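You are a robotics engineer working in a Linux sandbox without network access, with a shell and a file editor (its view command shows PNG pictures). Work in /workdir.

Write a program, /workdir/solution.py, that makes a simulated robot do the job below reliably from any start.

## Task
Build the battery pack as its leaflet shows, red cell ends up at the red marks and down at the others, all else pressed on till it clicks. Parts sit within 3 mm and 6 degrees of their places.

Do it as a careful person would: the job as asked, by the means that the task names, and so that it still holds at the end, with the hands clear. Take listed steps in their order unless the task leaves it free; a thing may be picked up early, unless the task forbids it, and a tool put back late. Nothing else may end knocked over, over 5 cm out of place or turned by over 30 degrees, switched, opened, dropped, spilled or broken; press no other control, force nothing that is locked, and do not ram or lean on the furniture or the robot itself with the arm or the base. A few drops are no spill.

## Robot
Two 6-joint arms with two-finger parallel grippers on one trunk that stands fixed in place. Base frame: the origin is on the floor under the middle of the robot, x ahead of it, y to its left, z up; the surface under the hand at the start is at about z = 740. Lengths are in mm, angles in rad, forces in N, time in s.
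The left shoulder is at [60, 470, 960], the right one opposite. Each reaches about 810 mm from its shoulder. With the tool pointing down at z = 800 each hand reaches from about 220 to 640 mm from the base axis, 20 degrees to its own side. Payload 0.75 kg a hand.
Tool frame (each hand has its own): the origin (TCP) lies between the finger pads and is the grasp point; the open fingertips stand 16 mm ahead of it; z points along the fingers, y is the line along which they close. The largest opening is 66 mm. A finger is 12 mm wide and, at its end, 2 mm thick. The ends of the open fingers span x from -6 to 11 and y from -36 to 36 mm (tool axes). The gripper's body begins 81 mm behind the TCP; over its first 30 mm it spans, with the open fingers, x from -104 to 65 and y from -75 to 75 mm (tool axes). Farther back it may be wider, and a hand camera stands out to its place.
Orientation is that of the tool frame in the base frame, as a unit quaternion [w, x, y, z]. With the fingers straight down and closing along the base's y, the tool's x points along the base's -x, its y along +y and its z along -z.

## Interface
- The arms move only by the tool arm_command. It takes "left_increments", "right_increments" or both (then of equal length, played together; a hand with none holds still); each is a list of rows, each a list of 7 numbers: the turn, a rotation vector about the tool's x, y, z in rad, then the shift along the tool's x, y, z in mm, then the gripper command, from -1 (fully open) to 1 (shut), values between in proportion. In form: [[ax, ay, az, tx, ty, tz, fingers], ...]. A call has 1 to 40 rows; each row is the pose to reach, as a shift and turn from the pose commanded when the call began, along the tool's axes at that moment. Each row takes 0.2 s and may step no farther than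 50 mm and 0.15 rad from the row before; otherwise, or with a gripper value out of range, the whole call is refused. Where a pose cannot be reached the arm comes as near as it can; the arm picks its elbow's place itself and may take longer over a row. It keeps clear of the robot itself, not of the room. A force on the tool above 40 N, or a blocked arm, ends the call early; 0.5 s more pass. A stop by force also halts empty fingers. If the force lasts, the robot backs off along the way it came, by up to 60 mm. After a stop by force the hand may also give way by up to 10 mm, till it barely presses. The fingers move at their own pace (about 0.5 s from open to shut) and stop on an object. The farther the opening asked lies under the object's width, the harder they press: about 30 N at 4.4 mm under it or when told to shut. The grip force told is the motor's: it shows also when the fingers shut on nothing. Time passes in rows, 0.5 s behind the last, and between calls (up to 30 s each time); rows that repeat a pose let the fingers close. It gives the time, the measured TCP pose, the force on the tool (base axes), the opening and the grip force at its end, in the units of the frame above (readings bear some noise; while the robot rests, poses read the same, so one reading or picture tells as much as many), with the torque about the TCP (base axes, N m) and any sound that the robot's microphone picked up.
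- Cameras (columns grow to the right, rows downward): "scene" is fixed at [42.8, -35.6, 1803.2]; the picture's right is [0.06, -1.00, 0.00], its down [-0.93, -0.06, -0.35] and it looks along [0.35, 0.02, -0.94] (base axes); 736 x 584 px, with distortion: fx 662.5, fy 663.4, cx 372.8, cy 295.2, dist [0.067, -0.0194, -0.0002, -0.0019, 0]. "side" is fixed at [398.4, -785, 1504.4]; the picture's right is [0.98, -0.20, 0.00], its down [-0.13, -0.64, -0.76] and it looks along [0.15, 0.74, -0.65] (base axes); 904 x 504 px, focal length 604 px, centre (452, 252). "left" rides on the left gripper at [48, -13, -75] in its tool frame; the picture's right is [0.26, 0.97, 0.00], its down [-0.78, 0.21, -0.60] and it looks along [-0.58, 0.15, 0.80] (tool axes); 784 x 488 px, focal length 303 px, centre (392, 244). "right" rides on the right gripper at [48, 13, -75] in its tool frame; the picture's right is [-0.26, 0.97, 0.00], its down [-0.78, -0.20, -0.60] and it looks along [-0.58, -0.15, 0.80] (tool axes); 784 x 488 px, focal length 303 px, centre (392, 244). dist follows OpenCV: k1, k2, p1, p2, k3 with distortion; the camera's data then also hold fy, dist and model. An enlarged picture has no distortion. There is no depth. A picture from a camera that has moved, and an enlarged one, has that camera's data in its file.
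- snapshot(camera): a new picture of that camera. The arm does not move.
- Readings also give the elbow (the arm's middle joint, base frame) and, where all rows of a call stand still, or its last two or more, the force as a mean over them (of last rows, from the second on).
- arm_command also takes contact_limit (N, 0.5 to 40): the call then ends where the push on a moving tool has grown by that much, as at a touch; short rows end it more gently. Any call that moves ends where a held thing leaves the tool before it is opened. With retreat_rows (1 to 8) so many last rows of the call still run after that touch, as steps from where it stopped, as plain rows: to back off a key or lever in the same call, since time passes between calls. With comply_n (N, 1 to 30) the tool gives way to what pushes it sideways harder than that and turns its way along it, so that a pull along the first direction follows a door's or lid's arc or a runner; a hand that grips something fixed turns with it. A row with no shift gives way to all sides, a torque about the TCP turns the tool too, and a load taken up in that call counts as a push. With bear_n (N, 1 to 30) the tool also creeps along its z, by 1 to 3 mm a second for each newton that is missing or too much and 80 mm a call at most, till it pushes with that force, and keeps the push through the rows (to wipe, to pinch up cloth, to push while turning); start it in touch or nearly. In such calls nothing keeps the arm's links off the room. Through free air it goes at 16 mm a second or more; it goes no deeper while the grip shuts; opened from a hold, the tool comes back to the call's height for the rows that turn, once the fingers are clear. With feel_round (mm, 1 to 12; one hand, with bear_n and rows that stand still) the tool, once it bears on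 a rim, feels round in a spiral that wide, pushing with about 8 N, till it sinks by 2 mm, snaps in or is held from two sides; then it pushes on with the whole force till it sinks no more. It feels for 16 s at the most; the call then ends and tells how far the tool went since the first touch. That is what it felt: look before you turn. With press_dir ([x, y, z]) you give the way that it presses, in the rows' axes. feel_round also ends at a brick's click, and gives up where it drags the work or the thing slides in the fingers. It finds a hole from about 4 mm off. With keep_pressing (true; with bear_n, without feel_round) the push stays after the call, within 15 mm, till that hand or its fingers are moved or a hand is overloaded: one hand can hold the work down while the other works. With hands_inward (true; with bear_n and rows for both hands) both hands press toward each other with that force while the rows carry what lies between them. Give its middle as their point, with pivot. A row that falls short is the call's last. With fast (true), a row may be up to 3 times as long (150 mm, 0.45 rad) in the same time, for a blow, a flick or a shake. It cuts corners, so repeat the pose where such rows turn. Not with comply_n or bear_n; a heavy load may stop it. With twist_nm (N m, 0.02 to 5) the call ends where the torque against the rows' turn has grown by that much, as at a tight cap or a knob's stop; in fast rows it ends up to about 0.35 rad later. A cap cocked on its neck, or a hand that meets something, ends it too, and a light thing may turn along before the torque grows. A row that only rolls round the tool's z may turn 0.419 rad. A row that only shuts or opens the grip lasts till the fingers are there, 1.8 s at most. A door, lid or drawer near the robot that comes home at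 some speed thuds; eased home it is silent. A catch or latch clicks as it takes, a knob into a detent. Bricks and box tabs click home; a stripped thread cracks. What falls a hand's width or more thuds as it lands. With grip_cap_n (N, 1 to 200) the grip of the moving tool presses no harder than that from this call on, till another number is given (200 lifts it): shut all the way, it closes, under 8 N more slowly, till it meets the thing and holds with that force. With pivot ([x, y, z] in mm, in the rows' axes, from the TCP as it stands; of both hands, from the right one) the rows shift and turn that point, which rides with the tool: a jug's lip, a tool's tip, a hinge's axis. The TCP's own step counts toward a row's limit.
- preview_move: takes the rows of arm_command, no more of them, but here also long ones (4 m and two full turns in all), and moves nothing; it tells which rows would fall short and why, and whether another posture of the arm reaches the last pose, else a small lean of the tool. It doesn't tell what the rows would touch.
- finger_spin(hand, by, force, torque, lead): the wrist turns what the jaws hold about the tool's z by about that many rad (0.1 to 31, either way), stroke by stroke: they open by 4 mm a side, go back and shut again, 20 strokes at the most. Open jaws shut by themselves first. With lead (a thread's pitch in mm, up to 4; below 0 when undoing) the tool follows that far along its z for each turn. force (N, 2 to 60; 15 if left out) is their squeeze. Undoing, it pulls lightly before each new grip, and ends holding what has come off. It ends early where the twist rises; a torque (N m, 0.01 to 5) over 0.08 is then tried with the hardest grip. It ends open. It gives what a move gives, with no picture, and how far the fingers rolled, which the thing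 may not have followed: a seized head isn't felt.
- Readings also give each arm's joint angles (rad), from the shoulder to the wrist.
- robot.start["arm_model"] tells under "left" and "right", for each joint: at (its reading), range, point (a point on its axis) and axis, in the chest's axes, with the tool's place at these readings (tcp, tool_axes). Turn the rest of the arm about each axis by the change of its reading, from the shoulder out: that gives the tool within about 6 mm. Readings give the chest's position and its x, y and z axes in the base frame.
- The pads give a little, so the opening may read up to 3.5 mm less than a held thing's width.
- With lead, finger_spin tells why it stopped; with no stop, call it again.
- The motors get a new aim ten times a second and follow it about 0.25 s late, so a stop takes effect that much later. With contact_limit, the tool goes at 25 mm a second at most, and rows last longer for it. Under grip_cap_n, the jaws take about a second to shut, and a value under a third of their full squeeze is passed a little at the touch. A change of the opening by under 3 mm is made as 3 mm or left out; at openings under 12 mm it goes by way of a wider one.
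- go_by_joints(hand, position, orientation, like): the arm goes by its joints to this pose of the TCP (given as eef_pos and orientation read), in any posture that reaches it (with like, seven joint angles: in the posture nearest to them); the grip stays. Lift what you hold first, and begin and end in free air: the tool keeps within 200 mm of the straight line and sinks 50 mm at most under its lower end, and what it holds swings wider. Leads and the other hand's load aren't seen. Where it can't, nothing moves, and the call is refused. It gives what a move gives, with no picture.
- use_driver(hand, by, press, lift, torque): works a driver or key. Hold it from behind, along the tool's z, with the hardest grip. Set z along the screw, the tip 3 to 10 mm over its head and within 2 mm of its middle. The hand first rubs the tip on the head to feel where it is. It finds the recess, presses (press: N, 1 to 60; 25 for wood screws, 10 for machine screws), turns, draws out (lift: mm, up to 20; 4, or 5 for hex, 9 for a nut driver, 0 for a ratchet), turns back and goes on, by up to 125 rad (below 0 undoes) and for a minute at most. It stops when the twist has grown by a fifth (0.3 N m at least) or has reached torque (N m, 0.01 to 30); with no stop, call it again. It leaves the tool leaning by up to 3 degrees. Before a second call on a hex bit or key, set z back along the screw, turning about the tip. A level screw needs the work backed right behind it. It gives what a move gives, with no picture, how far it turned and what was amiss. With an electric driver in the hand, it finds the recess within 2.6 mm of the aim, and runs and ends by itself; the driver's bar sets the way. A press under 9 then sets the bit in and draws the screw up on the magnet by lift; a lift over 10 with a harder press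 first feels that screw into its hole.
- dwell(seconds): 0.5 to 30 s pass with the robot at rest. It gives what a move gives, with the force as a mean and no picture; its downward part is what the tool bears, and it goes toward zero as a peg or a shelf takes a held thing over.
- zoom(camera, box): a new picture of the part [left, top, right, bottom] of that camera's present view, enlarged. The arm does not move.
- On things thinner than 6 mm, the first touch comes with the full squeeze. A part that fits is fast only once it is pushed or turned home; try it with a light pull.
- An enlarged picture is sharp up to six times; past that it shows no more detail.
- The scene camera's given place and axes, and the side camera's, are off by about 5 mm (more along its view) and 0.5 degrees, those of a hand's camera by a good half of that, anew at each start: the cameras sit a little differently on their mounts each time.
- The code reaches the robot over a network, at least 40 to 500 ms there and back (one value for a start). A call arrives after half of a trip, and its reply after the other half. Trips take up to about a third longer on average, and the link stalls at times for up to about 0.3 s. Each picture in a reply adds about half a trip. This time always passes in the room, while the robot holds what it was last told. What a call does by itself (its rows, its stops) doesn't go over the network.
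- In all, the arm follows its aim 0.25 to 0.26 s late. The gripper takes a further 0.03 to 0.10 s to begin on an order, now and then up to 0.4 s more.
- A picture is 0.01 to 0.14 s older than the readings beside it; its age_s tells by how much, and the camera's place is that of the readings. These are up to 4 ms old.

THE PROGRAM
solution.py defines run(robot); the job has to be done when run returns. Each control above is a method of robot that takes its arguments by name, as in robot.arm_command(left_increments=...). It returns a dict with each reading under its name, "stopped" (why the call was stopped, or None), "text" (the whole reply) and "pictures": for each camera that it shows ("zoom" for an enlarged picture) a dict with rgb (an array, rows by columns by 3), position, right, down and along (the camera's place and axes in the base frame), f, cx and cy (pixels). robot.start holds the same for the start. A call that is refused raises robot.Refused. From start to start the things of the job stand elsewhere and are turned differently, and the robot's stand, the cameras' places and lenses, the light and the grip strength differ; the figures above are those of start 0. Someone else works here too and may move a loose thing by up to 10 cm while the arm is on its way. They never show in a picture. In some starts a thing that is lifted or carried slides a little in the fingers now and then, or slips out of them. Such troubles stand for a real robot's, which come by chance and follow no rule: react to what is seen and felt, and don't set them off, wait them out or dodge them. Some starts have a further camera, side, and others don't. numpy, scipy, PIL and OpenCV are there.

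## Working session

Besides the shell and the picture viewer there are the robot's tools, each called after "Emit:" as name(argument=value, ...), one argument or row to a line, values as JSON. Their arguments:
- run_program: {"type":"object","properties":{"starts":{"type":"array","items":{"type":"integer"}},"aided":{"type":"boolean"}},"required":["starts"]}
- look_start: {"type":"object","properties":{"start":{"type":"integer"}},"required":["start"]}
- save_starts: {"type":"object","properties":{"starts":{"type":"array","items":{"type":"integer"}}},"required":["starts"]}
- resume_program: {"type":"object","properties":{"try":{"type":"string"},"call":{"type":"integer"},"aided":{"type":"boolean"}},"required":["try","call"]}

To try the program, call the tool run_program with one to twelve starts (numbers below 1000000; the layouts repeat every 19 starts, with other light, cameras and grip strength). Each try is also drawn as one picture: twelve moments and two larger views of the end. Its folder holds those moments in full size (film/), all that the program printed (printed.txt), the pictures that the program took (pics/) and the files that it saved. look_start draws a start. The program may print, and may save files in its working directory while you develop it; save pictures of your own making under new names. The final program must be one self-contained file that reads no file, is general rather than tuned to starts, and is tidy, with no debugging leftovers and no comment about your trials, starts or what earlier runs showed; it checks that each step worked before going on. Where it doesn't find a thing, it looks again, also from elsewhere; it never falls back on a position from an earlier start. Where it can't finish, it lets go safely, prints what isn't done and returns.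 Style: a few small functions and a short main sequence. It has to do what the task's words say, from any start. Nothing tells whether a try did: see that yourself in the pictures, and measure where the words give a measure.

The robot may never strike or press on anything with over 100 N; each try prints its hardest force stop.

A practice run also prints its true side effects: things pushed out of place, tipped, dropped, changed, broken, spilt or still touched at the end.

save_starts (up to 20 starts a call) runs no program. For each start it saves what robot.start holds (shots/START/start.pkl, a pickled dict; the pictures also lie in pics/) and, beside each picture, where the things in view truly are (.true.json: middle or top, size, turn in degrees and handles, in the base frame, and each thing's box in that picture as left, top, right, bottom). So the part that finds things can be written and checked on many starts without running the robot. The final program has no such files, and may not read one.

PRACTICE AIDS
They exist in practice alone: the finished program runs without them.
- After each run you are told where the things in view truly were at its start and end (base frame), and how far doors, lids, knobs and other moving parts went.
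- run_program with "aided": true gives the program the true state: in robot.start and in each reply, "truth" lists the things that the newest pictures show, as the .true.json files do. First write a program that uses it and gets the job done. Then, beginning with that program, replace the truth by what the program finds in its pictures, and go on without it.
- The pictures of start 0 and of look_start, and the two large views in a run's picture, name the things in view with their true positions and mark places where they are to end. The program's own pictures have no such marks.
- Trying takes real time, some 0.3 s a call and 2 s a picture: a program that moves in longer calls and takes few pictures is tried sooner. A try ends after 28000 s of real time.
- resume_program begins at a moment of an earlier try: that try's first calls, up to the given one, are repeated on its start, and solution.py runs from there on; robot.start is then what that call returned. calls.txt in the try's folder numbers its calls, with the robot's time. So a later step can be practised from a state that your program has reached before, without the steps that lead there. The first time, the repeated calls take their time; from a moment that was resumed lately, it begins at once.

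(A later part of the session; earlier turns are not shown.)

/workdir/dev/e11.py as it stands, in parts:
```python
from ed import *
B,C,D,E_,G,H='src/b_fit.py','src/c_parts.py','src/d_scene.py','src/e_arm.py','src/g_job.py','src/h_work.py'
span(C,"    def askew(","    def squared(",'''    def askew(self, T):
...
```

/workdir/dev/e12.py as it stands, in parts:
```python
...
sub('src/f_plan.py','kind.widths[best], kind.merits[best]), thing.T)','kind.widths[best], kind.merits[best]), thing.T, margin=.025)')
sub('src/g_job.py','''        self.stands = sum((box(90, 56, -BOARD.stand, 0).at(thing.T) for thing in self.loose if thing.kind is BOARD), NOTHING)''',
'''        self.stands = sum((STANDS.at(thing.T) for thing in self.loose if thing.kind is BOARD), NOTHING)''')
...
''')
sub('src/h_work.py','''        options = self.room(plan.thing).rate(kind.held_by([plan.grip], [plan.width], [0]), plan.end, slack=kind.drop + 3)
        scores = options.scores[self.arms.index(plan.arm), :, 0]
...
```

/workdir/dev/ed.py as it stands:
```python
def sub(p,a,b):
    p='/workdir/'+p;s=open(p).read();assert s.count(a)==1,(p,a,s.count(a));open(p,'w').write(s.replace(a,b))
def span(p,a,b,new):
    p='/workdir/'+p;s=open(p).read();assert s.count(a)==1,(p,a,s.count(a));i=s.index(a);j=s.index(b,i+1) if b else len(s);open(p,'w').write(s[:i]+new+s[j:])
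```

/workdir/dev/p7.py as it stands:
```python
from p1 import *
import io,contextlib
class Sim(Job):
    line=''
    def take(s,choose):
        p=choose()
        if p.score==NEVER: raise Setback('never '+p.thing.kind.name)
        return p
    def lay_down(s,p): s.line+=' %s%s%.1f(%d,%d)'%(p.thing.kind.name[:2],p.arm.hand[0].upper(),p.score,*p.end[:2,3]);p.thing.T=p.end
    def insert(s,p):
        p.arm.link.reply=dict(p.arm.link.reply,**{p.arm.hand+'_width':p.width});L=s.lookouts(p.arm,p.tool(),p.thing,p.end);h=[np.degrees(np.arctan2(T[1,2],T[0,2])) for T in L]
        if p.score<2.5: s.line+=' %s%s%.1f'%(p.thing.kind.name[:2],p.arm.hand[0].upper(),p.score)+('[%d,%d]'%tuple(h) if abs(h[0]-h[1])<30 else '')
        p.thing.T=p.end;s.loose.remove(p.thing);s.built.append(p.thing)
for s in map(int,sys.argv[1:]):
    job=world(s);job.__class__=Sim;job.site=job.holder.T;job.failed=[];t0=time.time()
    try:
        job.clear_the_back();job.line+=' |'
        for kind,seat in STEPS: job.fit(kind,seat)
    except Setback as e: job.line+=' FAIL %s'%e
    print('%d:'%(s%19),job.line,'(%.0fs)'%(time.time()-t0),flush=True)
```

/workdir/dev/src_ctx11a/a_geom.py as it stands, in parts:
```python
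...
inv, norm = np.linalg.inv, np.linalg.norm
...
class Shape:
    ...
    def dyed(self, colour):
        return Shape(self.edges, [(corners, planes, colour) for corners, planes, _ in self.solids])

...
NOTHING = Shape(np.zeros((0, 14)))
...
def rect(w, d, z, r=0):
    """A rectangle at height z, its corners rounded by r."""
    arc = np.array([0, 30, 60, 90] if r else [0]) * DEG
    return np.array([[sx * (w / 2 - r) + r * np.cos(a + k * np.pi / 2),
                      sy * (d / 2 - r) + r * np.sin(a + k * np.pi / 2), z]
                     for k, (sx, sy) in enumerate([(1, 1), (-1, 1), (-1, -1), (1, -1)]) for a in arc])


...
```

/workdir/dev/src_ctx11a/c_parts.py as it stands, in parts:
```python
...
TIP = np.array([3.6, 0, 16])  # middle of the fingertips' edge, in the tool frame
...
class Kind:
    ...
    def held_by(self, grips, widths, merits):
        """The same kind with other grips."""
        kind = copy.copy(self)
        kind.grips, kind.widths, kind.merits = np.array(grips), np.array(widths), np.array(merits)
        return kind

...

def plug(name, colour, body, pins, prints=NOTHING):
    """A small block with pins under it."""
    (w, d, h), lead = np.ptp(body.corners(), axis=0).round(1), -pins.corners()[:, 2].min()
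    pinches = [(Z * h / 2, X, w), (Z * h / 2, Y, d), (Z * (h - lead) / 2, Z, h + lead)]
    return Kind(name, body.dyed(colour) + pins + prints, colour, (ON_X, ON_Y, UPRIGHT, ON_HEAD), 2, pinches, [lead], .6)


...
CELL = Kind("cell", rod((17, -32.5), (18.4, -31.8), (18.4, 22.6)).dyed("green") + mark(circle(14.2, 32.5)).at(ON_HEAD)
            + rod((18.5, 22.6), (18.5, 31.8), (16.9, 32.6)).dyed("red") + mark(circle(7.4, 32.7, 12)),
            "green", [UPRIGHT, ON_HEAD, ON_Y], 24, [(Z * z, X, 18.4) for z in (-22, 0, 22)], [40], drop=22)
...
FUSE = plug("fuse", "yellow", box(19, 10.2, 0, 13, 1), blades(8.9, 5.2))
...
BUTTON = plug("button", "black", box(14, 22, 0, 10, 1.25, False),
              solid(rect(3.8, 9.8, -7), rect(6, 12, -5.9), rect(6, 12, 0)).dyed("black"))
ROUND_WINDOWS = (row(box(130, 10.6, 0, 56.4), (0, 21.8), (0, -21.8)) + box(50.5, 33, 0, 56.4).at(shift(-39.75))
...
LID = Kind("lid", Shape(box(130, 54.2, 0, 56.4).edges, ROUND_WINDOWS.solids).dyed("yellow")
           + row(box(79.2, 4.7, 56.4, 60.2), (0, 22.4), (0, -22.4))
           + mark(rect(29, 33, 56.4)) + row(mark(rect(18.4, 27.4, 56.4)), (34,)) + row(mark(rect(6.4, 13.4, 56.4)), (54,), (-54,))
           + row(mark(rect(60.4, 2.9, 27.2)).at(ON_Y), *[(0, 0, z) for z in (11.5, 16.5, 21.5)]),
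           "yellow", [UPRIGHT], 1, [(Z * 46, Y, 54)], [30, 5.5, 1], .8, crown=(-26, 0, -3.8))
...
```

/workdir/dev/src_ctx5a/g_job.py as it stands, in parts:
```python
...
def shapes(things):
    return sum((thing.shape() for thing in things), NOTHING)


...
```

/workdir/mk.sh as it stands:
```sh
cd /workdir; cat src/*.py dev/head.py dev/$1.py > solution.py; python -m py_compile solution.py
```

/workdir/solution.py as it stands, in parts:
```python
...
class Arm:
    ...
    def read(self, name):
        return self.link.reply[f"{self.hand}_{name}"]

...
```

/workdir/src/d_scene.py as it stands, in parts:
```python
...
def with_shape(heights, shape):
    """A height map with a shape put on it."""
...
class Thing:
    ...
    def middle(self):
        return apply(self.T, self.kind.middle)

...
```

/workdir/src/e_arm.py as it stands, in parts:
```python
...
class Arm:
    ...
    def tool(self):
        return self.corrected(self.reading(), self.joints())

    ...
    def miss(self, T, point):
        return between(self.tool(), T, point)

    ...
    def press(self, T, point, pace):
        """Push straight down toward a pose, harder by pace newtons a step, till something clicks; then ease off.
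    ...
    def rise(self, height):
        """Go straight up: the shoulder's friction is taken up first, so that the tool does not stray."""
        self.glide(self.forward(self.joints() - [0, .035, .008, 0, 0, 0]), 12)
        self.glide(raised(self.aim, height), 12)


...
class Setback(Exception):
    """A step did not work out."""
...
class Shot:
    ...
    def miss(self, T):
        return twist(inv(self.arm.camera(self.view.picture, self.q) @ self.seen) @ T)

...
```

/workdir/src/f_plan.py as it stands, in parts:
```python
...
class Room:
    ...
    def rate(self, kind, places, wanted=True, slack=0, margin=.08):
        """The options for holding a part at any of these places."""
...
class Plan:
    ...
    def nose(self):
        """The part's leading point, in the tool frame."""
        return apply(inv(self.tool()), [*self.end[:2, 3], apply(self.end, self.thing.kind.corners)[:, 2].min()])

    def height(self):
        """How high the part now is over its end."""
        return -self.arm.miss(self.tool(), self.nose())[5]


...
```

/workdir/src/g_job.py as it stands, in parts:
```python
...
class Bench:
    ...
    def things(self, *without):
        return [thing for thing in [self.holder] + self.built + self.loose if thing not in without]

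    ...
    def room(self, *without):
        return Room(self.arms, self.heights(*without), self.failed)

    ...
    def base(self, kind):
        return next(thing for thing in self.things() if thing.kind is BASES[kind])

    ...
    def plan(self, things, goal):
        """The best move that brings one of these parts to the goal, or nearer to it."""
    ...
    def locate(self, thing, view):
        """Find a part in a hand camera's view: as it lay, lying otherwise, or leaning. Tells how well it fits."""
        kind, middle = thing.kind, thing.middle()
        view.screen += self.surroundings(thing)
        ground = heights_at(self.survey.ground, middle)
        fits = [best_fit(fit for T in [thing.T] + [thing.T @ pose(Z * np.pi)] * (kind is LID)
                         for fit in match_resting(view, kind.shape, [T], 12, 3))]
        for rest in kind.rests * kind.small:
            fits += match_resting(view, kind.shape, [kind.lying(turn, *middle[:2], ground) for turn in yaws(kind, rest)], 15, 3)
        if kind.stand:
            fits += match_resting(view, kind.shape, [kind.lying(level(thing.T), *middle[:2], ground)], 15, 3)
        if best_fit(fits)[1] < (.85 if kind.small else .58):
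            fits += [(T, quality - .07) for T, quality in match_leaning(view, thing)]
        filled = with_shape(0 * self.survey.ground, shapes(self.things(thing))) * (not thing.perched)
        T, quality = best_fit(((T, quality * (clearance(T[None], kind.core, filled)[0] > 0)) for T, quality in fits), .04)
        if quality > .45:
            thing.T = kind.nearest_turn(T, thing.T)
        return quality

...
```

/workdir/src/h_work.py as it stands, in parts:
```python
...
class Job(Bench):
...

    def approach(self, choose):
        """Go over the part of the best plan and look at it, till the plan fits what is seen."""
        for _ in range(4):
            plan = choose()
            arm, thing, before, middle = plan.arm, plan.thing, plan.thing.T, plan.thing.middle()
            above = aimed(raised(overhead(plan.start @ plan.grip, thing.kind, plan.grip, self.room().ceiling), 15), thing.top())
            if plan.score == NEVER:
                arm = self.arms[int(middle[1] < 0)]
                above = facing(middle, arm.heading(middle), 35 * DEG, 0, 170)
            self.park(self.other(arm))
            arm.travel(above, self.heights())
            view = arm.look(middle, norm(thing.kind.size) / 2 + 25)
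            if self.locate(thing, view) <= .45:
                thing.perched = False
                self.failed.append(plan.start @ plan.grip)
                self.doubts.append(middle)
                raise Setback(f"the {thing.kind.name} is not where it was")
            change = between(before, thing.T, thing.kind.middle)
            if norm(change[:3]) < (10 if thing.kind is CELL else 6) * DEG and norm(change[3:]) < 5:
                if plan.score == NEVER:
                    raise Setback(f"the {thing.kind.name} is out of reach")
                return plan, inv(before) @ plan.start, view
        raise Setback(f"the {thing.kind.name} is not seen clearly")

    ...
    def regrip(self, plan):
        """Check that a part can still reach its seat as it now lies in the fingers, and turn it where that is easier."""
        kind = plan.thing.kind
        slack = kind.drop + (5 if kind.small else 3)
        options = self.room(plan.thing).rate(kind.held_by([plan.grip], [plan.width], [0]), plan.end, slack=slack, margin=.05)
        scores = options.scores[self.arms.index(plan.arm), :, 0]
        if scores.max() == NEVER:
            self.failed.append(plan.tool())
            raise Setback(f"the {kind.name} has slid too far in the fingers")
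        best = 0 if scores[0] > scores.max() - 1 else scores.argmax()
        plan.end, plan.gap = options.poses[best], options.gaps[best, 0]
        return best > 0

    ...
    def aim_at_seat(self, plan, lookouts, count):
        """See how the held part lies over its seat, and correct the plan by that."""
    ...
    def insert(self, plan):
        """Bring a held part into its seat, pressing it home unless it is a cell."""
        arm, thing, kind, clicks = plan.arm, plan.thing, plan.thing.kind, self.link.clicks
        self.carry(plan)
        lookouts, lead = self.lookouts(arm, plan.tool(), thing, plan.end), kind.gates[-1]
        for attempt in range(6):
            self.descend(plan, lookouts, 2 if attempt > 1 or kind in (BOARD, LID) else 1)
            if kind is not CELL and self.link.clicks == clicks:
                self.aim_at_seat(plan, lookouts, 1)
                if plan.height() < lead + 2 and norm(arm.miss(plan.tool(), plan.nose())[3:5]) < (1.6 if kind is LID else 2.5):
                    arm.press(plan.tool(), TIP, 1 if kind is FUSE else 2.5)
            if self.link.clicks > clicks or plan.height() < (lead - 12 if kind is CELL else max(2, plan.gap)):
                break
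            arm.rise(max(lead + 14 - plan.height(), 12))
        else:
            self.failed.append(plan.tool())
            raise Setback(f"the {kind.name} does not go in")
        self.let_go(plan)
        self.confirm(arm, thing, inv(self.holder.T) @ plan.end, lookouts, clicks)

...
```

```bash
cd /workdir/dev && cat > e13.py <<'E'
from ed import *
sub('src/c_parts.py','def plug(name, colour, body, pins, prints=NOTHING):','def plug(name, colour, body, pins, prints=NOTHING, drop=0):')
sub('src/c_parts.py','2, pinches, [lead], .6)','2, pinches, [lead], .6, drop)')
sub('src/c_parts.py','''rect(6, 12, 0)).dyed("black"))''','''rect(6, 12, 0)).dyed("black"), drop=2)''')
sub('src/h_work.py','''        slack = kind.drop + (5 if kind.small else 3)
        options = self.room(plan.thing).rate(kind.held_by([plan.grip], [plan.width], [0]), plan.end, slack=slack, margin=.05)
''','''        options = self.room(plan.thing).rate(kind.held_by([plan.grip], [plan.width], [0]), plan.end, slack=kind.drop + 3, margin=.05)
''')
span('src/h_work.py','''            if kind is not CELL and self.link.clicks == clicks:''','''            arm.rise(max(lead + 14''','''            inside = max(kind.drop + 2.5, plan.gap + 1)
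            if kind is not CELL and self.link.clicks == clicks:
                self.aim_at_seat(plan, lookouts, 1)
                centred = norm(arm.miss(plan.tool(), plan.nose())[3:5]) < (1.6 if kind is LID else 2.5)
                if centred and plan.height() < (inside if kind.drop else lead + 2):
                    arm.press(plan.tool(), TIP, 1 if kind is FUSE else 2.5)
            if self.link.clicks > clicks or plan.height() < inside and (kind is not LID or attempt > 1):
                break
''')
sub('src/h_work.py','''            if self.locate(thing, view) <= .45:
                thing.perched = False
                self.failed.append(plan.start @ plan.grip)
                self.doubts.append(middle)
                raise Setback(f"the {thing.kind.name} is not where it was")
''','''            if self.locate(thing, view) <= .45:
                self.failed.append(plan.start @ plan.grip)
                raise self.doubt(thing, "is not where it was")
''')
sub('src/h_work.py','''                    raise Setback(f"the {thing.kind.name} is out of reach")
''','''                    raise self.doubt(thing, "is out of reach")
''')
sub('src/h_work.py','''    def approach(self, choose):''','''    def doubt(self, thing, reason):
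        """A setback after which the part is rather looked for elsewhere."""
        thing.perched = False
        self.doubts.append(thing.middle())
        return Setback(f"the {thing.kind.name} {reason}")

    def approach(self, choose):''')
sub('src/g_job.py','''        filled = with_shape(0 * self.survey.ground, shapes(self.things(thing))) * (not thing.perched)
''','''        under = [self.base(kind)] + self.built * (kind is LID) if thing.perched else []
        filled = with_shape(0 * self.survey.ground, shapes(self.things(thing, *under)))
''')
E
python e13.py && sed -n '/def insert/,/self.confirm/p' ../src/h_work.py; cd ..; python dev/o.py 34:101 2 .8 1453 1456; ls runs/034_start101/film
```

```text
    def insert(self, plan):
        """Bring a held part into its seat, pressing it home unless it is a cell."""
        arm, thing, kind, clicks = plan.arm, plan.thing, plan.thing.kind, self.link.clicks
        self.carry(plan)
        lookouts, lead = self.lookouts(arm, plan.tool(), thing, plan.end), kind.gates[-1]
        for attempt in range(6):
            self.descend(plan, lookouts, 2 if attempt > 1 or kind in (BOARD, LID) else 1)
            inside = max(kind.drop + 2.5, plan.gap + 1)
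            if kind is not CELL and self.link.clicks == clicks:
                self.aim_at_seat(plan, lookouts, 1)
                centred = norm(arm.miss(plan.tool(), plan.nose())[3:5]) < (1.6 if kind is LID else 2.5)
                if centred and plan.height() < (inside if kind.drop else lead + 2):
                    arm.press(plan.tool(), TIP, 1 if kind is FUSE else 2.5)
            if self.link.clicks > clicks or plan.height() < inside and (kind is not LID or attempt > 1):
                break
            arm.rise(max(lead + 14 - plan.height(), 12))
        else:
            self.failed.append(plan.tool())
            raise Setback(f"the {kind.name} does not go in")
        self.let_go(plan)
        self.confirm(arm, thing, inv(self.holder.T) @ plan.end, lookouts, clicks)
00_0s.png
01_49s.png
02_150s.png
03_243s.png
04_463s.png
05_707s.png
06_966s.png
07_1189s.png
08_1622s.png
09_1963s.png
10_2077s.png
11_2123s.png
```

View /workdir/runs/034_start101/film.png

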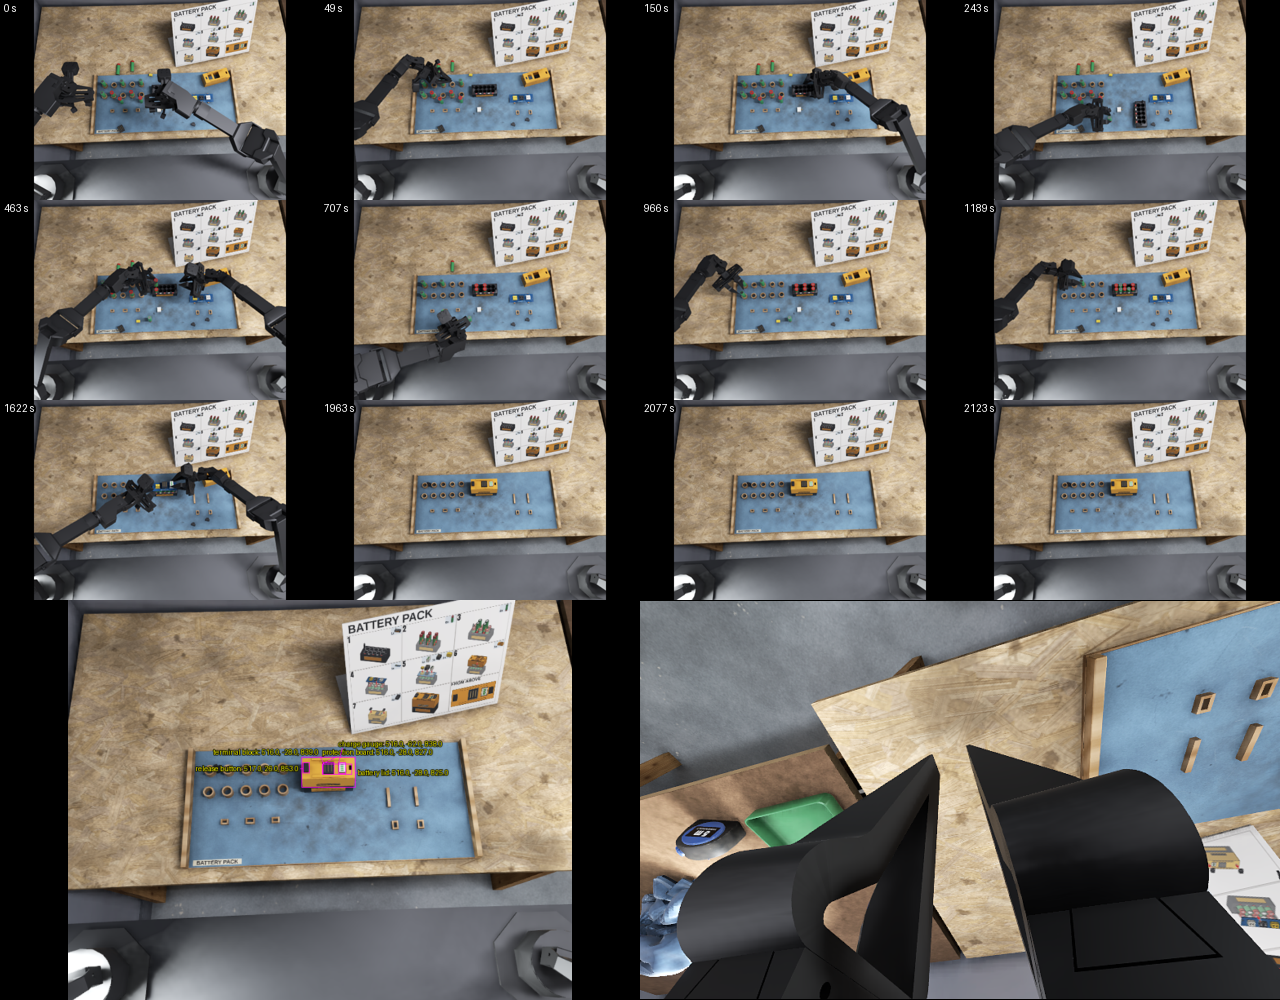

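```bash
cd /workdir && bash mk.sh x0 && python -c "import ast;ast.parse(open('solution.py').read())"; pkill -f mc.py; cd dev; OMP_NUM_THREADS=1 timeout 300 python p7.py 19 23 34
```

```text
0:  hoR4.9(386,-112) fuR2.5(407,56) hoR6.8(512,-30) | ceL2.2(362,200) gaL0.7(391,58) (17s)
4:  hoR4.9(386,-88) ceL5.1(362,44) fuL0.3(359,210) hoR6.8(512,-30) | gaL4.6(362,61) (18s)
15:  | gaL1.0(364,205) buR3.4(411,-124) (4s)
```

Emit:
run_program(
  starts=[114,115,116,117,118,119,122,123,124,125,127,128],
)

```text
start 114: the program ran to its end; ended at 1621 s after 1349 calls; force stops 0; side effects: none; picture: runs/035_start114/film.png
truly, at the start (base frame, mm): battery cell middle [578.0, 238.0, 783.0], turned -18.0 degrees; battery cell middle [556.0, 90.0, 783.0], turned -90.0 degrees; battery cell middle [473.0, 125.0, 783.0], turned 41.0 degrees; battery cell middle [496.0, 282.0, 783.0], turned -90.0 degrees; battery cell middle [654.0, 113.0, 749.0], turned -85.0 degrees; battery cell middle [466.0, 191.0, 783.0], turned 149.0 degrees; battery cell middle [556.0, 186.0, 783.0], turned -90.0 degrees; battery cell middle [496.0, 90.0, 783.0], turned -90.0 degrees; battery cell middle [556.0, 282.0, 783.0], turned -90.0 degrees; battery cell middle [456.0, 252.0, 783.0], turned -130.0 degrees; protection board middle [466.0, -220.0, 767.0], turned -90.0 degrees; blade fuse middle [605.0, -8.0, 756.0], turned 27.0 degrees; terminal block middle [313.0, 50.0, 765.0], turned 7.0 degrees; charge gauge middle [618.0, 199.0, 759.0], turned -11.0 degrees; battery lid middle [467.0, -336.0, 781.0], turned 4.0 degrees; release button middle [327.0, 94.0, 758.0], turned -164.0 degrees
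truly, at the end (base frame, mm): battery cell middle [531.0, 12.0, 787.0], turned -120.0 degrees; battery cell middle [530.0, -51.0, 787.0], turned -78.0 degrees; battery cell middle [509.0, -72.0, 787.0], turned -56.0 degrees; battery cell middle [509.0, -8.0, 787.0], turned -1.0 degrees; battery cell middle [530.0, -71.0, 787.0], turned -150.0 degrees; battery cell middle [509.0, -30.0, 787.0], turned 9.0 degrees; battery cell middle [509.0, -50.0, 787.0], turned -63.0 degrees; battery cell middle [530.0, -29.0, 787.0], turned -130.0 degrees; battery cell middle [530.0, -9.0, 787.0], turned -10.0 degrees; battery cell middle [510.0, 12.0, 787.0], turned 155.0 degrees; protection board middle [520.0, -30.0, 827.0], turned -90.0 degrees; blade fuse middle [520.0, 4.0, 835.0], turned 90.0 degrees; terminal block middle [520.0, -30.0, 839.0], turned 90.0 degrees; charge gauge middle [520.0, -64.0, 839.0], turned -90.0 degrees; battery lid middle [520.0, -30.0, 825.0], turned -91.0 degrees; release button middle [520.0, 24.0, 854.0], turned 89.0 degrees

start 115: the program ran to its end; ended at 1663 s after 1267 calls; force stops 0; side effects: none; picture: runs/035_start115/film.png
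truly, at the start (base frame, mm): battery cell middle [556.0, 234.0, 783.0], turned -90.0 degrees; battery cell middle [556.0, 90.0, 783.0], turned -90.0 degrees; battery cell middle [469.0, 125.0, 783.0], turned -57.0 degrees; battery cell middle [496.0, 282.0, 783.0], turned -90.0 degrees; battery cell middle [587.0, 132.0, 783.0], turned -63.0 degrees; battery cell middle [452.0, 174.0, 783.0], turned 129.0 degrees; battery cell middle [556.0, 186.0, 783.0], turned -90.0 degrees; battery cell middle [459.0, 17.0, 783.0], turned 123.0 degrees; battery cell middle [556.0, 282.0, 783.0], turned -90.0 degrees; battery cell middle [433.0, 239.0, 783.0], turned -55.0 degrees; protection board middle [466.0, -220.0, 767.0], turned -90.0 degrees; blade fuse middle [280.0, 21.0, 745.0], turned 42.0 degrees; terminal block middle [381.0, -144.0, 765.0], turned 108.0 degrees; charge gauge middle [391.0, -2.0, 759.0], turned 105.0 degrees; battery lid middle [561.0, -220.0, 781.0], turned -90.0 degrees; release button middle [572.0, 31.0, 758.0], turned 132.0 degrees
truly, at the end (base frame, mm): battery cell middle [518.0, 20.0, 787.0], turned -49.0 degrees; battery cell middle [518.0, -43.0, 787.0], turned -79.0 degrees; battery cell middle [518.0, -22.0, 787.0], turned -122.0 degrees; battery cell middle [497.0, -1.0, 787.0], turned -47.0 degrees; battery cell middle [497.0, -22.0, 787.0], turned -65.0 degrees; battery cell middle [518.0, -64.0, 787.0], turned 57.0 degrees; battery cell middle [497.0, -43.0, 787.0], turned -34.0 degrees; battery cell middle [498.0, 20.0, 787.0], turned 146.0 degrees; battery cell middle [518.0, -1.0, 787.0], turned -11.0 degrees; battery cell middle [497.0, -64.0, 787.0], turned -23.0 degrees; protection board middle [508.0, -22.0, 827.0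], turned -90.0 degrees; blade fuse middle [508.0, 12.0, 835.0], turned 89.0 degrees; terminal block middle [508.0, -22.0, 839.0], turned 90.0 degrees; charge gauge middle [508.0, -56.0, 839.0], turned -91.0 degrees; battery lid middle [508.0, -22.0, 825.0], turned -91.0 degrees; release button middle [507.0, -76.0, 853.0], turned -91.0 degrees

start 116: the program ran to its end; ended at 1465 s after 1287 calls; force stops 0; side effects: none; picture: runs/035_start116/film.png
truly, at the start (base frame, mm): battery cell middle [556.0, 234.0, 783.0], turned -90.0 degrees; battery cell middle [556.0, 90.0, 783.0], turned -90.0 degrees; battery cell middle [449.0, 136.0, 783.0], turned 162.0 degrees; battery cell middle [496.0, 282.0, 783.0], turned -90.0 degrees; battery cell middle [591.0, 123.0, 783.0], turned -40.0 degrees; battery cell middle [519.0, 192.0, 783.0], turned 119.0 degrees; battery cell middle [556.0, 186.0, 783.0], turned -90.0 degrees; battery cell middle [458.0, 80.0, 783.0], turned -149.0 degrees; battery cell middle [556.0, 282.0, 783.0], turned -90.0 degrees; battery cell middle [437.0, 262.0, 783.0], turned 72.0 degrees; protection board middle [466.0, -220.0, 767.0], turned -90.0 degrees; blade fuse middle [590.0, 248.0, 756.0], turned -81.0 degrees; terminal block middle [353.0, 50.0, 765.0], turned -133.0 degrees; charge gauge middle [350.0, 251.0, 759.0], turned -79.0 degrees; battery lid middle [351.0, -334.0, 781.0], turned -18.0 degrees; release button middle [586.0, -18.0, 758.0], turned -122.0 degrees
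truly, at the end (base frame, mm): battery cell middle [503.0, -62.0, 787.0], turned -59.0 degrees; battery cell middle [524.0, -42.0, 787.0], turned -29.0 degrees; battery cell middle [504.0, 1.0, 787.0], turned 25.0 degrees; battery cell middle [524.0, -63.0, 787.0], turned -109.0 degrees; battery cell middle [525.0, -21.0, 787.0], turned 20.0 degrees; battery cell middle [503.0, -41.0, 787.0], turned -41.0 degrees; battery cell middle [505.0, 21.0, 787.0], turned -171.0 degrees; battery cell middle [525.0, 0.0, 787.0], turned -12.0 degrees; battery cell middle [526.0, 21.0, 787.0], turned -71.0 degrees; protection board middle [515.0, -21.0, 827.0], turned -91.0 degrees; blade fuse middle [515.0, 13.0, 835.0], turned 88.0 degrees; terminal block middle [514.0, -21.0, 839.0], turned -92.0 degrees; charge gauge middle [514.0, -55.0, 839.0], turned -92.0 degrees; battery lid middle [515.0, -21.0, 825.0], turned -92.0 degrees; release button middle [513.0, -75.0, 853.0], turned -91.0 degrees; release button middle [517.0, 33.0, 853.0], turned -91.0 degrees

start 117: the program ran to its end; ended at 1674 s after 1461 calls; force stops 0; side effects: none; picture: runs/035_start117/film.png
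truly, at the start (base frame, mm): battery cell middle [613.0, 259.0, 783.0], turned 37.0 degrees; battery cell middle [556.0, 90.0, 783.0], turned -90.0 degrees; battery cell middle [496.0, 138.0, 783.0], turned -90.0 degrees; battery cell middle [496.0, 282.0, 783.0], turned -90.0 degrees; battery cell middle [583.0, 124.0, 783.0], turned -161.0 degrees; battery cell middle [454.0, 217.0, 783.0], turned 82.0 degrees; battery cell middle [556.0, 186.0, 783.0], turned -90.0 degrees; battery cell middle [503.0, 60.0, 783.0], turned 11.0 degrees; battery cell middle [556.0, 282.0, 783.0], turned -90.0 degrees; battery cell middle [459.0, 265.0, 783.0], turned -135.0 degrees; protection board middle [466.0, -220.0, 767.0], turned -90.0 degrees; blade fuse middle [455.0, 72.0, 756.0], turned 89.0 degrees; terminal block middle [436.0, -32.0, 765.0], turned 139.0 degrees; charge gauge middle [627.0, 146.0, 756.0], turned 0.0 degrees; battery lid middle [534.0, -252.0, 781.0], turned 84.0 degrees; release button middle [419.0, 44.0, 758.0], turned 126.0 degrees
truly, at the end (base frame, mm): battery cell middle [525.0, -27.0, 787.0], turned -12.0 degrees; battery cell middle [505.0, -6.0, 787.0], turned -44.0 degrees; battery cell middle [504.0, -69.0, 787.0], turned -32.0 degrees; battery cell middle [526.0, -6.0, 787.0], turned 1.0 degrees; battery cell middle [525.0, -69.0, 787.0], turned -166.0 degrees; battery cell middle [504.0, -27.0, 787.0], turned -81.0 degrees; battery cell middle [525.0, -48.0, 787.0], turned 178.0 degrees; battery cell middle [526.0, 15.0, 787.0], turned 30.0 degrees; battery cell middle [504.0, -48.0, 787.0], turned -14.0 degrees; battery cell middle [505.0, 15.0, 787.0], turned 102.0 degrees; protection board middle [515.0, -27.0, 827.0],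 turned -90.0 degrees; blade fuse middle [515.0, 7.0, 835.0], turned 88.0 degrees; terminal block middle [515.0, -27.0, 840.0], turned -90.0 degrees; charge gauge middle [515.0, -61.0, 839.0], turned -90.0 degrees; battery lid middle [515.0, -27.0, 825.0], turned -91.0 degrees; release button middle [514.0, -81.0, 853.0], turned -91.0 degrees
setback: the gauge is gone
setback: the gauge has slid too far in the fingers

start 118: the program ran to its end; ended at 1958 s after 1380 calls; force stops 0; side effects: none; picture: runs/035_start118/film.png
truly, at the start (base frame, mm): battery cell middle [556.0, 234.0, 783.0], turned -90.0 degrees; battery cell middle [556.0, 90.0, 783.0], turned -90.0 degrees; battery cell middle [496.0, 138.0, 783.0], turned -90.0 degrees; battery cell middle [496.0, 282.0, 783.0], turned -90.0 degrees; battery cell middle [556.0, 138.0, 783.0], turned -90.0 degrees; battery cell middle [520.0, 190.0, 783.0], turned -99.0 degrees; battery cell middle [556.0, 186.0, 783.0], turned -90.0 degrees; battery cell middle [396.0, 111.0, 783.0], turned -160.0 degrees; battery cell middle [556.0, 282.0, 783.0], turned -90.0 degrees; battery cell middle [459.0, 207.0, 783.0], turned -36.0 degrees; protection board middle [466.0, -220.0, 767.0], turned -90.0 degrees; blade fuse middle [614.0, 24.0, 756.0], turned 88.0 degrees; terminal block middle [433.0, -55.0, 765.0], turned -140.0 degrees; charge gauge middle [429.0, 19.0, 759.0], turned 40.0 degrees; battery lid middle [544.0, -290.0, 781.0], turned -76.0 degrees; release button middle [338.0, -310.0, 758.0], turned -121.0 degrees
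truly, at the end (base frame, mm): battery cell middle [525.0, -26.0, 787.0], turned -49.0 degrees; battery cell middle [525.0, -5.0, 787.0], turned -159.0 degrees; battery cell middle [526.0, 16.0, 787.0], turned -79.0 degrees; battery cell middle [504.0, -4.0, 787.0], turned 3.0 degrees; battery cell middle [504.0, 16.0, 787.0], turned -167.0 degrees; battery cell middle [525.0, -67.0, 787.0], turned 172.0 degrees; battery cell middle [525.0, -47.0, 787.0], turned -59.0 degrees; battery cell middle [504.0, -25.0, 787.0], turned 171.0 degrees; battery cell middle [505.0, -46.0, 787.0], turned -65.0 degrees; battery cell middle [504.0, -68.0, 787.0], turned -163.0 degrees; protection board middle [515.0, -25.0, 827.0], turned -90.0 degrees; blade fuse middle [515.0, 9.0, 835.0], turned 90.0 degrees; terminal block middle [515.0, -25.0, 839.0], turned -90.0 degrees; charge gauge middle [515.0, -59.0, 839.0], turned -91.0 degrees; battery lid middle [515.0, -25.0, 825.0], turned -92.0 degrees; release button middle [513.0, -79.0, 854.0], turned -92.0 degrees

start 119: the program ran to its end; ended at 1359 s after 1088 calls; force stops 0; side effects: none; picture: runs/035_start119/film.png
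truly, at the start (base frame, mm): battery cell middle [538.0, 169.0, 783.0], turned -123.0 degrees; battery cell middle [556.0, 40.0, 783.0], turned -90.0 degrees; battery cell middle [459.0, 79.0, 783.0], turned -122.0 degrees; battery cell middle [496.0, 232.0, 783.0], turned -90.0 degrees; battery cell middle [556.0, 88.0, 783.0], turned -90.0 degrees; battery cell middle [496.0, 136.0, 783.0], turned -90.0 degrees; battery cell middle [556.0, 136.0, 783.0], turned -90.0 degrees; battery cell middle [397.0, 57.0, 783.0], turned 171.0 degrees; battery cell middle [556.0, 232.0, 783.0], turned -90.0 degrees; battery cell middle [496.0, 184.0, 783.0], turned -90.0 degrees; protection board middle [466.0, -270.0, 767.0], turned -90.0 degrees; blade fuse middle [394.0, 3.0, 756.0], turned -45.0 degrees; terminal block middle [322.0, -103.0, 765.0], turned -143.0 degrees; charge gauge middle [634.0, 227.0, 752.0], turned -84.0 degrees; battery lid middle [592.0, -204.0, 781.0], turned -83.0 degrees; release button middle [403.0, -76.0, 758.0], turned -45.0 degrees
truly, at the end (base frame, mm): battery cell middle [501.0, -77.0, 787.0], turned -83.0 degrees; battery cell middle [500.0, -98.0, 787.0], turned -27.0 degrees; battery cell middle [522.0, -36.0, 787.0], turned -114.0 degrees; battery cell middle [501.0, -57.0, 787.0], turned -157.0 degrees; battery cell middle [521.0, -120.0, 787.0], turned -166.0 degrees; battery cell middle [522.0, -78.0, 787.0], turned -149.0 degrees; battery cell middle [521.0, -99.0, 787.0], turned -78.0 degrees; battery cell middle [501.0, -36.0, 787.0], turned 76.0 degrees; battery cell middle [522.0, -57.0, 787.0], turned -164.0 degrees; battery cell middle [500.0, -120.0, 787.0], turned 168.0 degrees; protection board middle [511.0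, -78.0, 827.0], turned -91.0 degrees; blade fuse middle [511.0, -44.0, 836.0], turned 90.0 degrees; terminal block middle [511.0, -78.0, 839.0], turned 89.0 degrees; charge gauge middle [634.0, 227.0, 752.0], turned -84.0 degrees; battery lid middle [592.0, -204.0, 781.0], turned -84.0 degrees; release button middle [403.0, -76.0, 758.0], turned -45.0 degrees
setback: the gauge is not seen clearly
setback: the gauge is not in the fingers
setback: the gauge is not in the fingers
setback: the gauge is gone
setback: the gauge is gone
setback: the gauge is gone
setback: the gauge is gone
setback: the gauge is gone
not done: gauge, lid, button, button

start 122: the program ran to its end; ended at 1709 s after 1378 calls; force stops 0; side effects: none; picture: runs/035_start122/film.png
truly, at the start (base frame, mm): battery cell middle [598.0, 288.0, 783.0], turned 139.0 degrees; battery cell middle [556.0, 140.0, 783.0], turned -90.0 degrees; battery cell middle [515.0, 205.0, 783.0], turned 106.0 degrees; battery cell middle [496.0, 332.0, 783.0], turned -90.0 degrees; battery cell middle [584.0, 193.0, 783.0], turned 167.0 degrees; battery cell middle [471.0, 233.0, 783.0], turned 24.0 degrees; battery cell middle [556.0, 236.0, 783.0], turned -90.0 degrees; battery cell middle [450.0, 138.0, 783.0], turned -6.0 degrees; battery cell middle [556.0, 332.0, 783.0], turned -90.0 degrees; battery cell middle [496.0, 284.0, 783.0], turned -90.0 degrees; protection board middle [466.0, -170.0, 767.0], turned -90.0 degrees; blade fuse middle [293.0, -103.0, 750.0], turned -5.0 degrees; terminal block middle [355.0, 244.0, 765.0], turned 42.0 degrees; charge gauge middle [372.0, 356.0, 759.0], turned 88.0 degrees; battery lid middle [338.0, 3.0, 781.0], turned -108.0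 degrees; release button middle [443.0, -10.0, 758.0], turned 134.0 degrees
truly, at the end (base frame, mm): battery cell middle [507.0, -26.0, 787.0], turned 21.0 degrees; battery cell middle [507.0, -5.0, 787.0], turned -31.0 degrees; battery cell middle [528.0, -26.0, 787.0], turned 4.0 degrees; battery cell middle [507.0, 37.0, 787.0], turned -35.0 degrees; battery cell middle [528.0, 16.0, 787.0], turned 138.0 degrees; battery cell middle [507.0, 16.0, 787.0], turned -120.0 degrees; battery cell middle [528.0, 37.0, 787.0], turned -47.0 degrees; battery cell middle [528.0, 58.0, 787.0], turned -156.0 degrees; battery cell middle [528.0, -5.0, 787.0], turned -40.0 degrees; battery cell middle [507.0, 58.0, 787.0], turned 56.0 degrees; protection board middle [518.0, 16.0, 827.0], turned -90.0 degrees; blade fuse middle [518.0, 50.0, 835.0], turned -90.0 degrees; terminal block middle [518.0, 16.0, 840.0], turned -90.0 degrees; charge gauge middle [517.0, -18.0, 839.0], turned -91.0 degrees; battery lid middle [518.0, 16.0, 825.0], turned -90.0 degrees; release button middle [518.0, 70.0, 853.0], turned -90.0 degrees
setback: there is no room to lay down the fuse
setback: the button has slid too far in the fingers

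start 123: the program ran to its end; ended at 1542 s after 1324 calls; force stops 0; side effects: none; picture: runs/035_start123/film.png
truly, at the start (base frame, mm): battery cell middle [654.0, 224.0, 749.0], turned 94.0 degrees; battery cell middle [556.0, 90.0, 783.0], turned -90.0 degrees; battery cell middle [496.0, 138.0, 783.0], turned -90.0 degrees; battery cell middle [496.0, 282.0, 783.0], turned -90.0 degrees; battery cell middle [614.0, 109.0, 783.0], turned 149.0 degrees; battery cell middle [496.0, 186.0, 783.0], turned -90.0 degrees; battery cell middle [556.0, 186.0, 783.0], turned -90.0 degrees; battery cell middle [472.0, 62.0, 783.0], turned 118.0 degrees; battery cell middle [556.0, 282.0, 783.0], turned -90.0 degrees; battery cell middle [460.0, 238.0, 783.0], turned -2.0 degrees; protection board middle [466.0, -220.0, 767.0], turned -90.0 degrees; blade fuse middle [273.0, -211.0, 745.0], turned 1.0 degrees; terminal block middle [435.0, 301.0, 765.0], turned -67.0 degrees; charge gauge middle [578.0, 51.0, 759.0], turned -134.0 degrees; battery lid middle [566.0, -315.0, 781.0], turned -106.0 degrees; release button middle [277.0, -101.0, 747.0], turned 148.0 degrees
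truly, at the end (base frame, mm): battery cell middle [524.0, -69.0, 787.0], turned 179.0 degrees; battery cell middle [524.0, -48.0, 787.0], turned -42.0 degrees; battery cell middle [502.0, 14.0, 787.0], turned -163.0 degrees; battery cell middle [524.0, -6.0, 787.0], turned 21.0 degrees; battery cell middle [503.0, -70.0, 787.0], turned 106.0 degrees; battery cell middle [523.0, 15.0, 787.0], turned -47.0 degrees; battery cell middle [503.0, -49.0, 787.0], turned -19.0 degrees; battery cell middle [503.0, -28.0, 787.0], turned 90.0 degrees; battery cell middle [502.0, -7.0, 787.0], turned -11.0 degrees; battery cell middle [524.0, -27.0, 787.0], turned 60.0 degrees; protection board middle [513.0, -27.0, 827.0], turned -90.0 degrees; blade fuse middle [513.0, 7.0, 835.0], turned -89.0 degrees; terminal block middle [513.0, -27.0, 839.0], turned 90.0 degrees; charge gauge middle [514.0, -61.0, 838.0], turned -90.0 degrees; battery lid middle [513.0, -27.0, 825.0], turned -91.0 degrees; release button middle [513.0, -81.0, 853.0], turned 89.0 degrees

start 124: the program ran to its end; ended at 1652 s after 1417 calls; force stops 0; side effects: none; picture: runs/035_start124/film.png
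truly, at the start (base frame, mm): battery cell middle [530.0, 231.0, 783.0], turned 2.0 degrees; battery cell middle [556.0, 90.0, 783.0], turned -90.0 degrees; battery cell middle [496.0, 138.0, 783.0], turned -90.0 degrees; battery cell middle [496.0, 282.0, 783.0], turned -90.0 degrees; battery cell middle [556.0, 138.0, 783.0], turned -90.0 degrees; battery cell middle [461.0, 176.0, 783.0], turned 93.0 degrees; battery cell middle [556.0, 186.0, 783.0], turned -90.0 degrees; battery cell middle [410.0, 29.0, 783.0], turned -68.0 degrees; battery cell middle [556.0, 282.0, 783.0], turned -90.0 degrees; battery cell middle [496.0, 234.0, 783.0], turned -90.0 degrees; protection board middle [466.0, -220.0, 767.0], turned -90.0 degrees; blade fuse middle [412.0, 359.0, 745.0], turned -6.0 degrees; terminal block middle [329.0, 58.0, 765.0], turned -1.0 degrees; charge gauge middle [580.0, -28.0, 759.0], turned -118.0 degrees; battery lid middle [398.0, -56.0, 781.0], turned 166.0 degrees; release button middle [611.0, -91.0, 758.0], turned -81.0 degrees
truly, at the end (base frame, mm): battery cell middle [504.0, -72.0, 787.0], turned -76.0 degrees; battery cell middle [525.0, -52.0, 787.0], turned -39.0 degrees; battery cell middle [505.0, -31.0, 787.0], turned -79.0 degrees; battery cell middle [527.0, -10.0, 787.0], turned 168.0 degrees; battery cell middle [524.0, -73.0, 787.0], turned -158.0 degrees; battery cell middle [526.0, -32.0, 787.0], turned 16.0 degrees; battery cell middle [506.0, -9.0, 787.0], turned -15.0 degrees; battery cell middle [507.0, 11.0, 787.0], turned -33.0 degrees; battery cell middle [504.0, -52.0, 787.0], turned -153.0 degrees; battery cell middle [528.0, 11.0, 787.0], turned -77.0 degrees; protection board middle [516.0, -31.0, 827.0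], turned -92.0 degrees; blade fuse middle [517.0, 3.0, 835.0], turned 88.0 degrees; terminal block middle [515.0, -31.0, 839.0], turned 88.0 degrees; charge gauge middle [514.0, -65.0, 839.0], turned -93.0 degrees; battery lid middle [516.0, -31.0, 825.0], turned -93.0 degrees; release button middle [513.0, -85.0, 853.0], turned -94.0 degrees
setback: the right camera's views of the holder disagree

start 125: the program ran to its end; ended at 2162 s after 1365 calls; force stops 0; side effects: none; picture: runs/035_start125/film.png
truly, at the start (base frame, mm): battery cell middle [531.0, 247.0, 783.0], turned -58.0 degrees; battery cell middle [556.0, 90.0, 783.0], turned -90.0 degrees; battery cell middle [440.0, 115.0, 783.0], turned -18.0 degrees; battery cell middle [496.0, 282.0, 783.0], turned -90.0 degrees; battery cell middle [530.0, 128.0, 783.0], turned -10.0 degrees; battery cell middle [398.0, 198.0, 783.0], turned 75.0 degrees; battery cell middle [556.0, 186.0, 783.0], turned -90.0 degrees; battery cell middle [414.0, 48.0, 783.0], turned 41.0 degrees; battery cell middle [556.0, 282.0, 783.0], turned -90.0 degrees; battery cell middle [459.0, 265.0, 783.0], turned 135.0 degrees; protection board middle [466.0, -220.0, 767.0], turned -90.0 degrees; blade fuse middle [572.0, -19.0, 756.0], turned -136.0 degrees; terminal block middle [357.0, 278.0, 765.0], turned -103.0 degrees; charge gauge middle [609.0, -11.0, 759.0], turned -34.0 degrees; battery lid middle [561.0, -220.0, 781.0], turned -90.0 degrees; release button middle [351.0, -263.0, 758.0], turned 173.0 degrees
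truly, at the end (base frame, mm): battery cell middle [496.0, -68.0, 787.0], turned 165.0 degrees; battery cell middle [519.0, -49.0, 787.0], turned -75.0 degrees; battery cell middle [520.0, -27.0, 787.0], turned -77.0 degrees; battery cell middle [522.0, -7.0, 787.0], turned 133.0 degrees; battery cell middle [517.0, -70.0, 787.0], turned -78.0 degrees; battery cell middle [523.0, 14.0, 787.0], turned 115.0 degrees; battery cell middle [500.0, -5.0, 787.0], turned -150.0 degrees; battery cell middle [502.0, 15.0, 787.0], turned 8.0 degrees; battery cell middle [498.0, -47.0, 787.0], turned -145.0 degrees; battery cell middle [499.0, -26.0, 787.0], turned -142.0 degrees; protection board middle [510.0, -27.0, 827.0], turned -94.0 degrees; blade fuse middle [511.0, 7.0, 836.0], turned 86.0 degrees; terminal block middle [509.0, -27.0, 839.0], turned -94.0 degrees; charge gauge middle [507.0, -61.0, 839.0], turned -95.0 degrees; battery lid middle [510.0, -27.0, 825.0], turned -95.0 degrees; release button middle [505.0, -81.0, 853.0], turned -95.0 degrees
setback: the gauge has slid too far in the fingers
setback: the gauge is gone

start 127: the program ran to its end; ended at 1367 s after 1157 calls; force stops 0; side effects: none; picture: runs/035_start127/film.png
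truly, at the start (base frame, mm): battery cell middle [556.0, 234.0, 783.0], turned -90.0 degrees; battery cell middle [556.0, 90.0, 783.0], turned -90.0 degrees; battery cell middle [400.0, 142.0, 783.0], turned -161.0 degrees; battery cell middle [496.0, 282.0, 783.0], turned -90.0 degrees; battery cell middle [537.0, 151.0, 783.0], turned 48.0 degrees; battery cell middle [457.0, 202.0, 783.0], turned -169.0 degrees; battery cell middle [556.0, 186.0, 783.0], turned -90.0 degrees; battery cell middle [421.0, 57.0, 783.0], turned 115.0 degrees; battery cell middle [556.0, 282.0, 783.0], turned -90.0 degrees; battery cell middle [460.0, 254.0, 783.0], turned -177.0 degrees; protection board middle [466.0, -220.0, 767.0], turned -90.0 degrees; blade fuse middle [311.0, -29.0, 756.0], turned 163.0 degrees; terminal block middle [599.0, 45.0, 765.0], turned -71.0 degrees; charge gauge middle [354.0, -64.0, 759.0], turned -60.0 degrees; battery lid middle [582.0, -187.0, 781.0], turned -106.0 degrees; release button middle [279.0, 18.0, 749.0], turned -156.0 degrees
truly, at the end (base frame, mm): battery cell middle [500.0, -70.0, 787.0], turned -48.0 degrees; battery cell middle [500.0, -48.0, 787.0], turned -50.0 degrees; battery cell middle [521.0, -27.0, 787.0], turned 149.0 degrees; battery cell middle [521.0, -49.0, 787.0], turned -82.0 degrees; battery cell middle [521.0, -70.0, 787.0], turned -37.0 degrees; battery cell middle [522.0, 14.0, 787.0], turned -156.0 degrees; battery cell middle [501.0, -7.0, 787.0], turned -14.0 degrees; battery cell middle [501.0, -28.0, 787.0], turned 97.0 degrees; battery cell middle [522.0, -7.0, 787.0], turned -148.0 degrees; battery cell middle [502.0, 14.0, 787.0], turned -106.0 degrees; protection board middle [511.0, -27.0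, 827.0], turned -91.0 degrees; blade fuse middle [512.0, 7.0, 835.0], turned 89.0 degrees; terminal block middle [511.0, -27.0, 840.0], turned -91.0 degrees; charge gauge middle [511.0, -62.0, 839.0], turned -92.0 degrees; battery lid middle [511.0, -27.0, 825.0], turned -92.0 degrees; release button middle [513.0, 27.0, 853.0], turned -92.0 degrees
setback: the cell is not in the fingers
setback: the cell is not in the fingers

start 128: the program ran to its end; ended at 1800 s after 1354 calls; force stops 0; side effects: none; picture: runs/035_start128/film.png
truly, at the start (base frame, mm): battery cell middle [602.0, 216.0, 783.0], turned -122.0 degrees; battery cell middle [556.0, 90.0, 783.0], turned -90.0 degrees; battery cell middle [435.0, 134.0, 783.0], turned -75.0 degrees; battery cell middle [496.0, 282.0, 783.0], turned -90.0 degrees; battery cell middle [579.0, 151.0, 783.0], turned -33.0 degrees; battery cell middle [496.0, 186.0, 783.0], turned -90.0 degrees; battery cell middle [556.0, 186.0, 783.0], turned -90.0 degrees; battery cell middle [462.0, 72.0, 783.0], turned 159.0 degrees; battery cell middle [556.0, 282.0, 783.0], turned -90.0 degrees; battery cell middle [471.0, 226.0, 783.0], turned 25.0 degrees; protection board middle [466.0, -220.0, 767.0], turned -90.0 degrees; blade fuse middle [610.0, 18.0, 756.0], turned 59.0 degrees; terminal block middle [597.0, 263.0, 765.0], turned -9.0 degrees; charge gauge middle [464.0, 280.0, 759.0], turned 22.0 degrees; battery lid middle [325.0, -161.0, 781.0], turned 74.0 degrees; release button middle [399.0, -156.0, 758.0], turned -17.0 degrees
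truly, at the end (base frame, mm): battery cell middle [527.0, -22.0, 787.0], turned 168.0 degrees; battery cell middle [527.0, -2.0, 787.0], turned -179.0 degrees; battery cell middle [507.0, -65.0, 787.0], turned 7.0 degrees; battery cell middle [506.0, -2.0, 787.0], turned 145.0 degrees; battery cell middle [528.0, -65.0, 787.0], turned -132.0 degrees; battery cell middle [527.0, 19.0, 787.0], turned 143.0 degrees; battery cell middle [507.0, -44.0, 787.0], turned -153.0 degrees; battery cell middle [507.0, -23.0, 787.0], turned 172.0 degrees; battery cell middle [528.0, -43.0, 787.0], turned -177.0 degrees; battery cell middle [506.0, 19.0, 787.0], turned 164.0 degrees; protection board middle [517.0, -23.0, 827.0], turned -89.0 degrees; blade fuse middle [516.0, 11.0, 835.0], turned 91.0 degrees; terminal block middle [517.0, -23.0, 839.0], turned -90.0 degrees; charge gauge middle [518.0, -57.0, 839.0], turned -89.0 degrees; battery lid middle [517.0, -23.0, 825.0], turned -90.0 degrees; release button middle [517.0, 31.0, 853.0], turned -90.0 degrees
setback: the holder is not in the fingers
```

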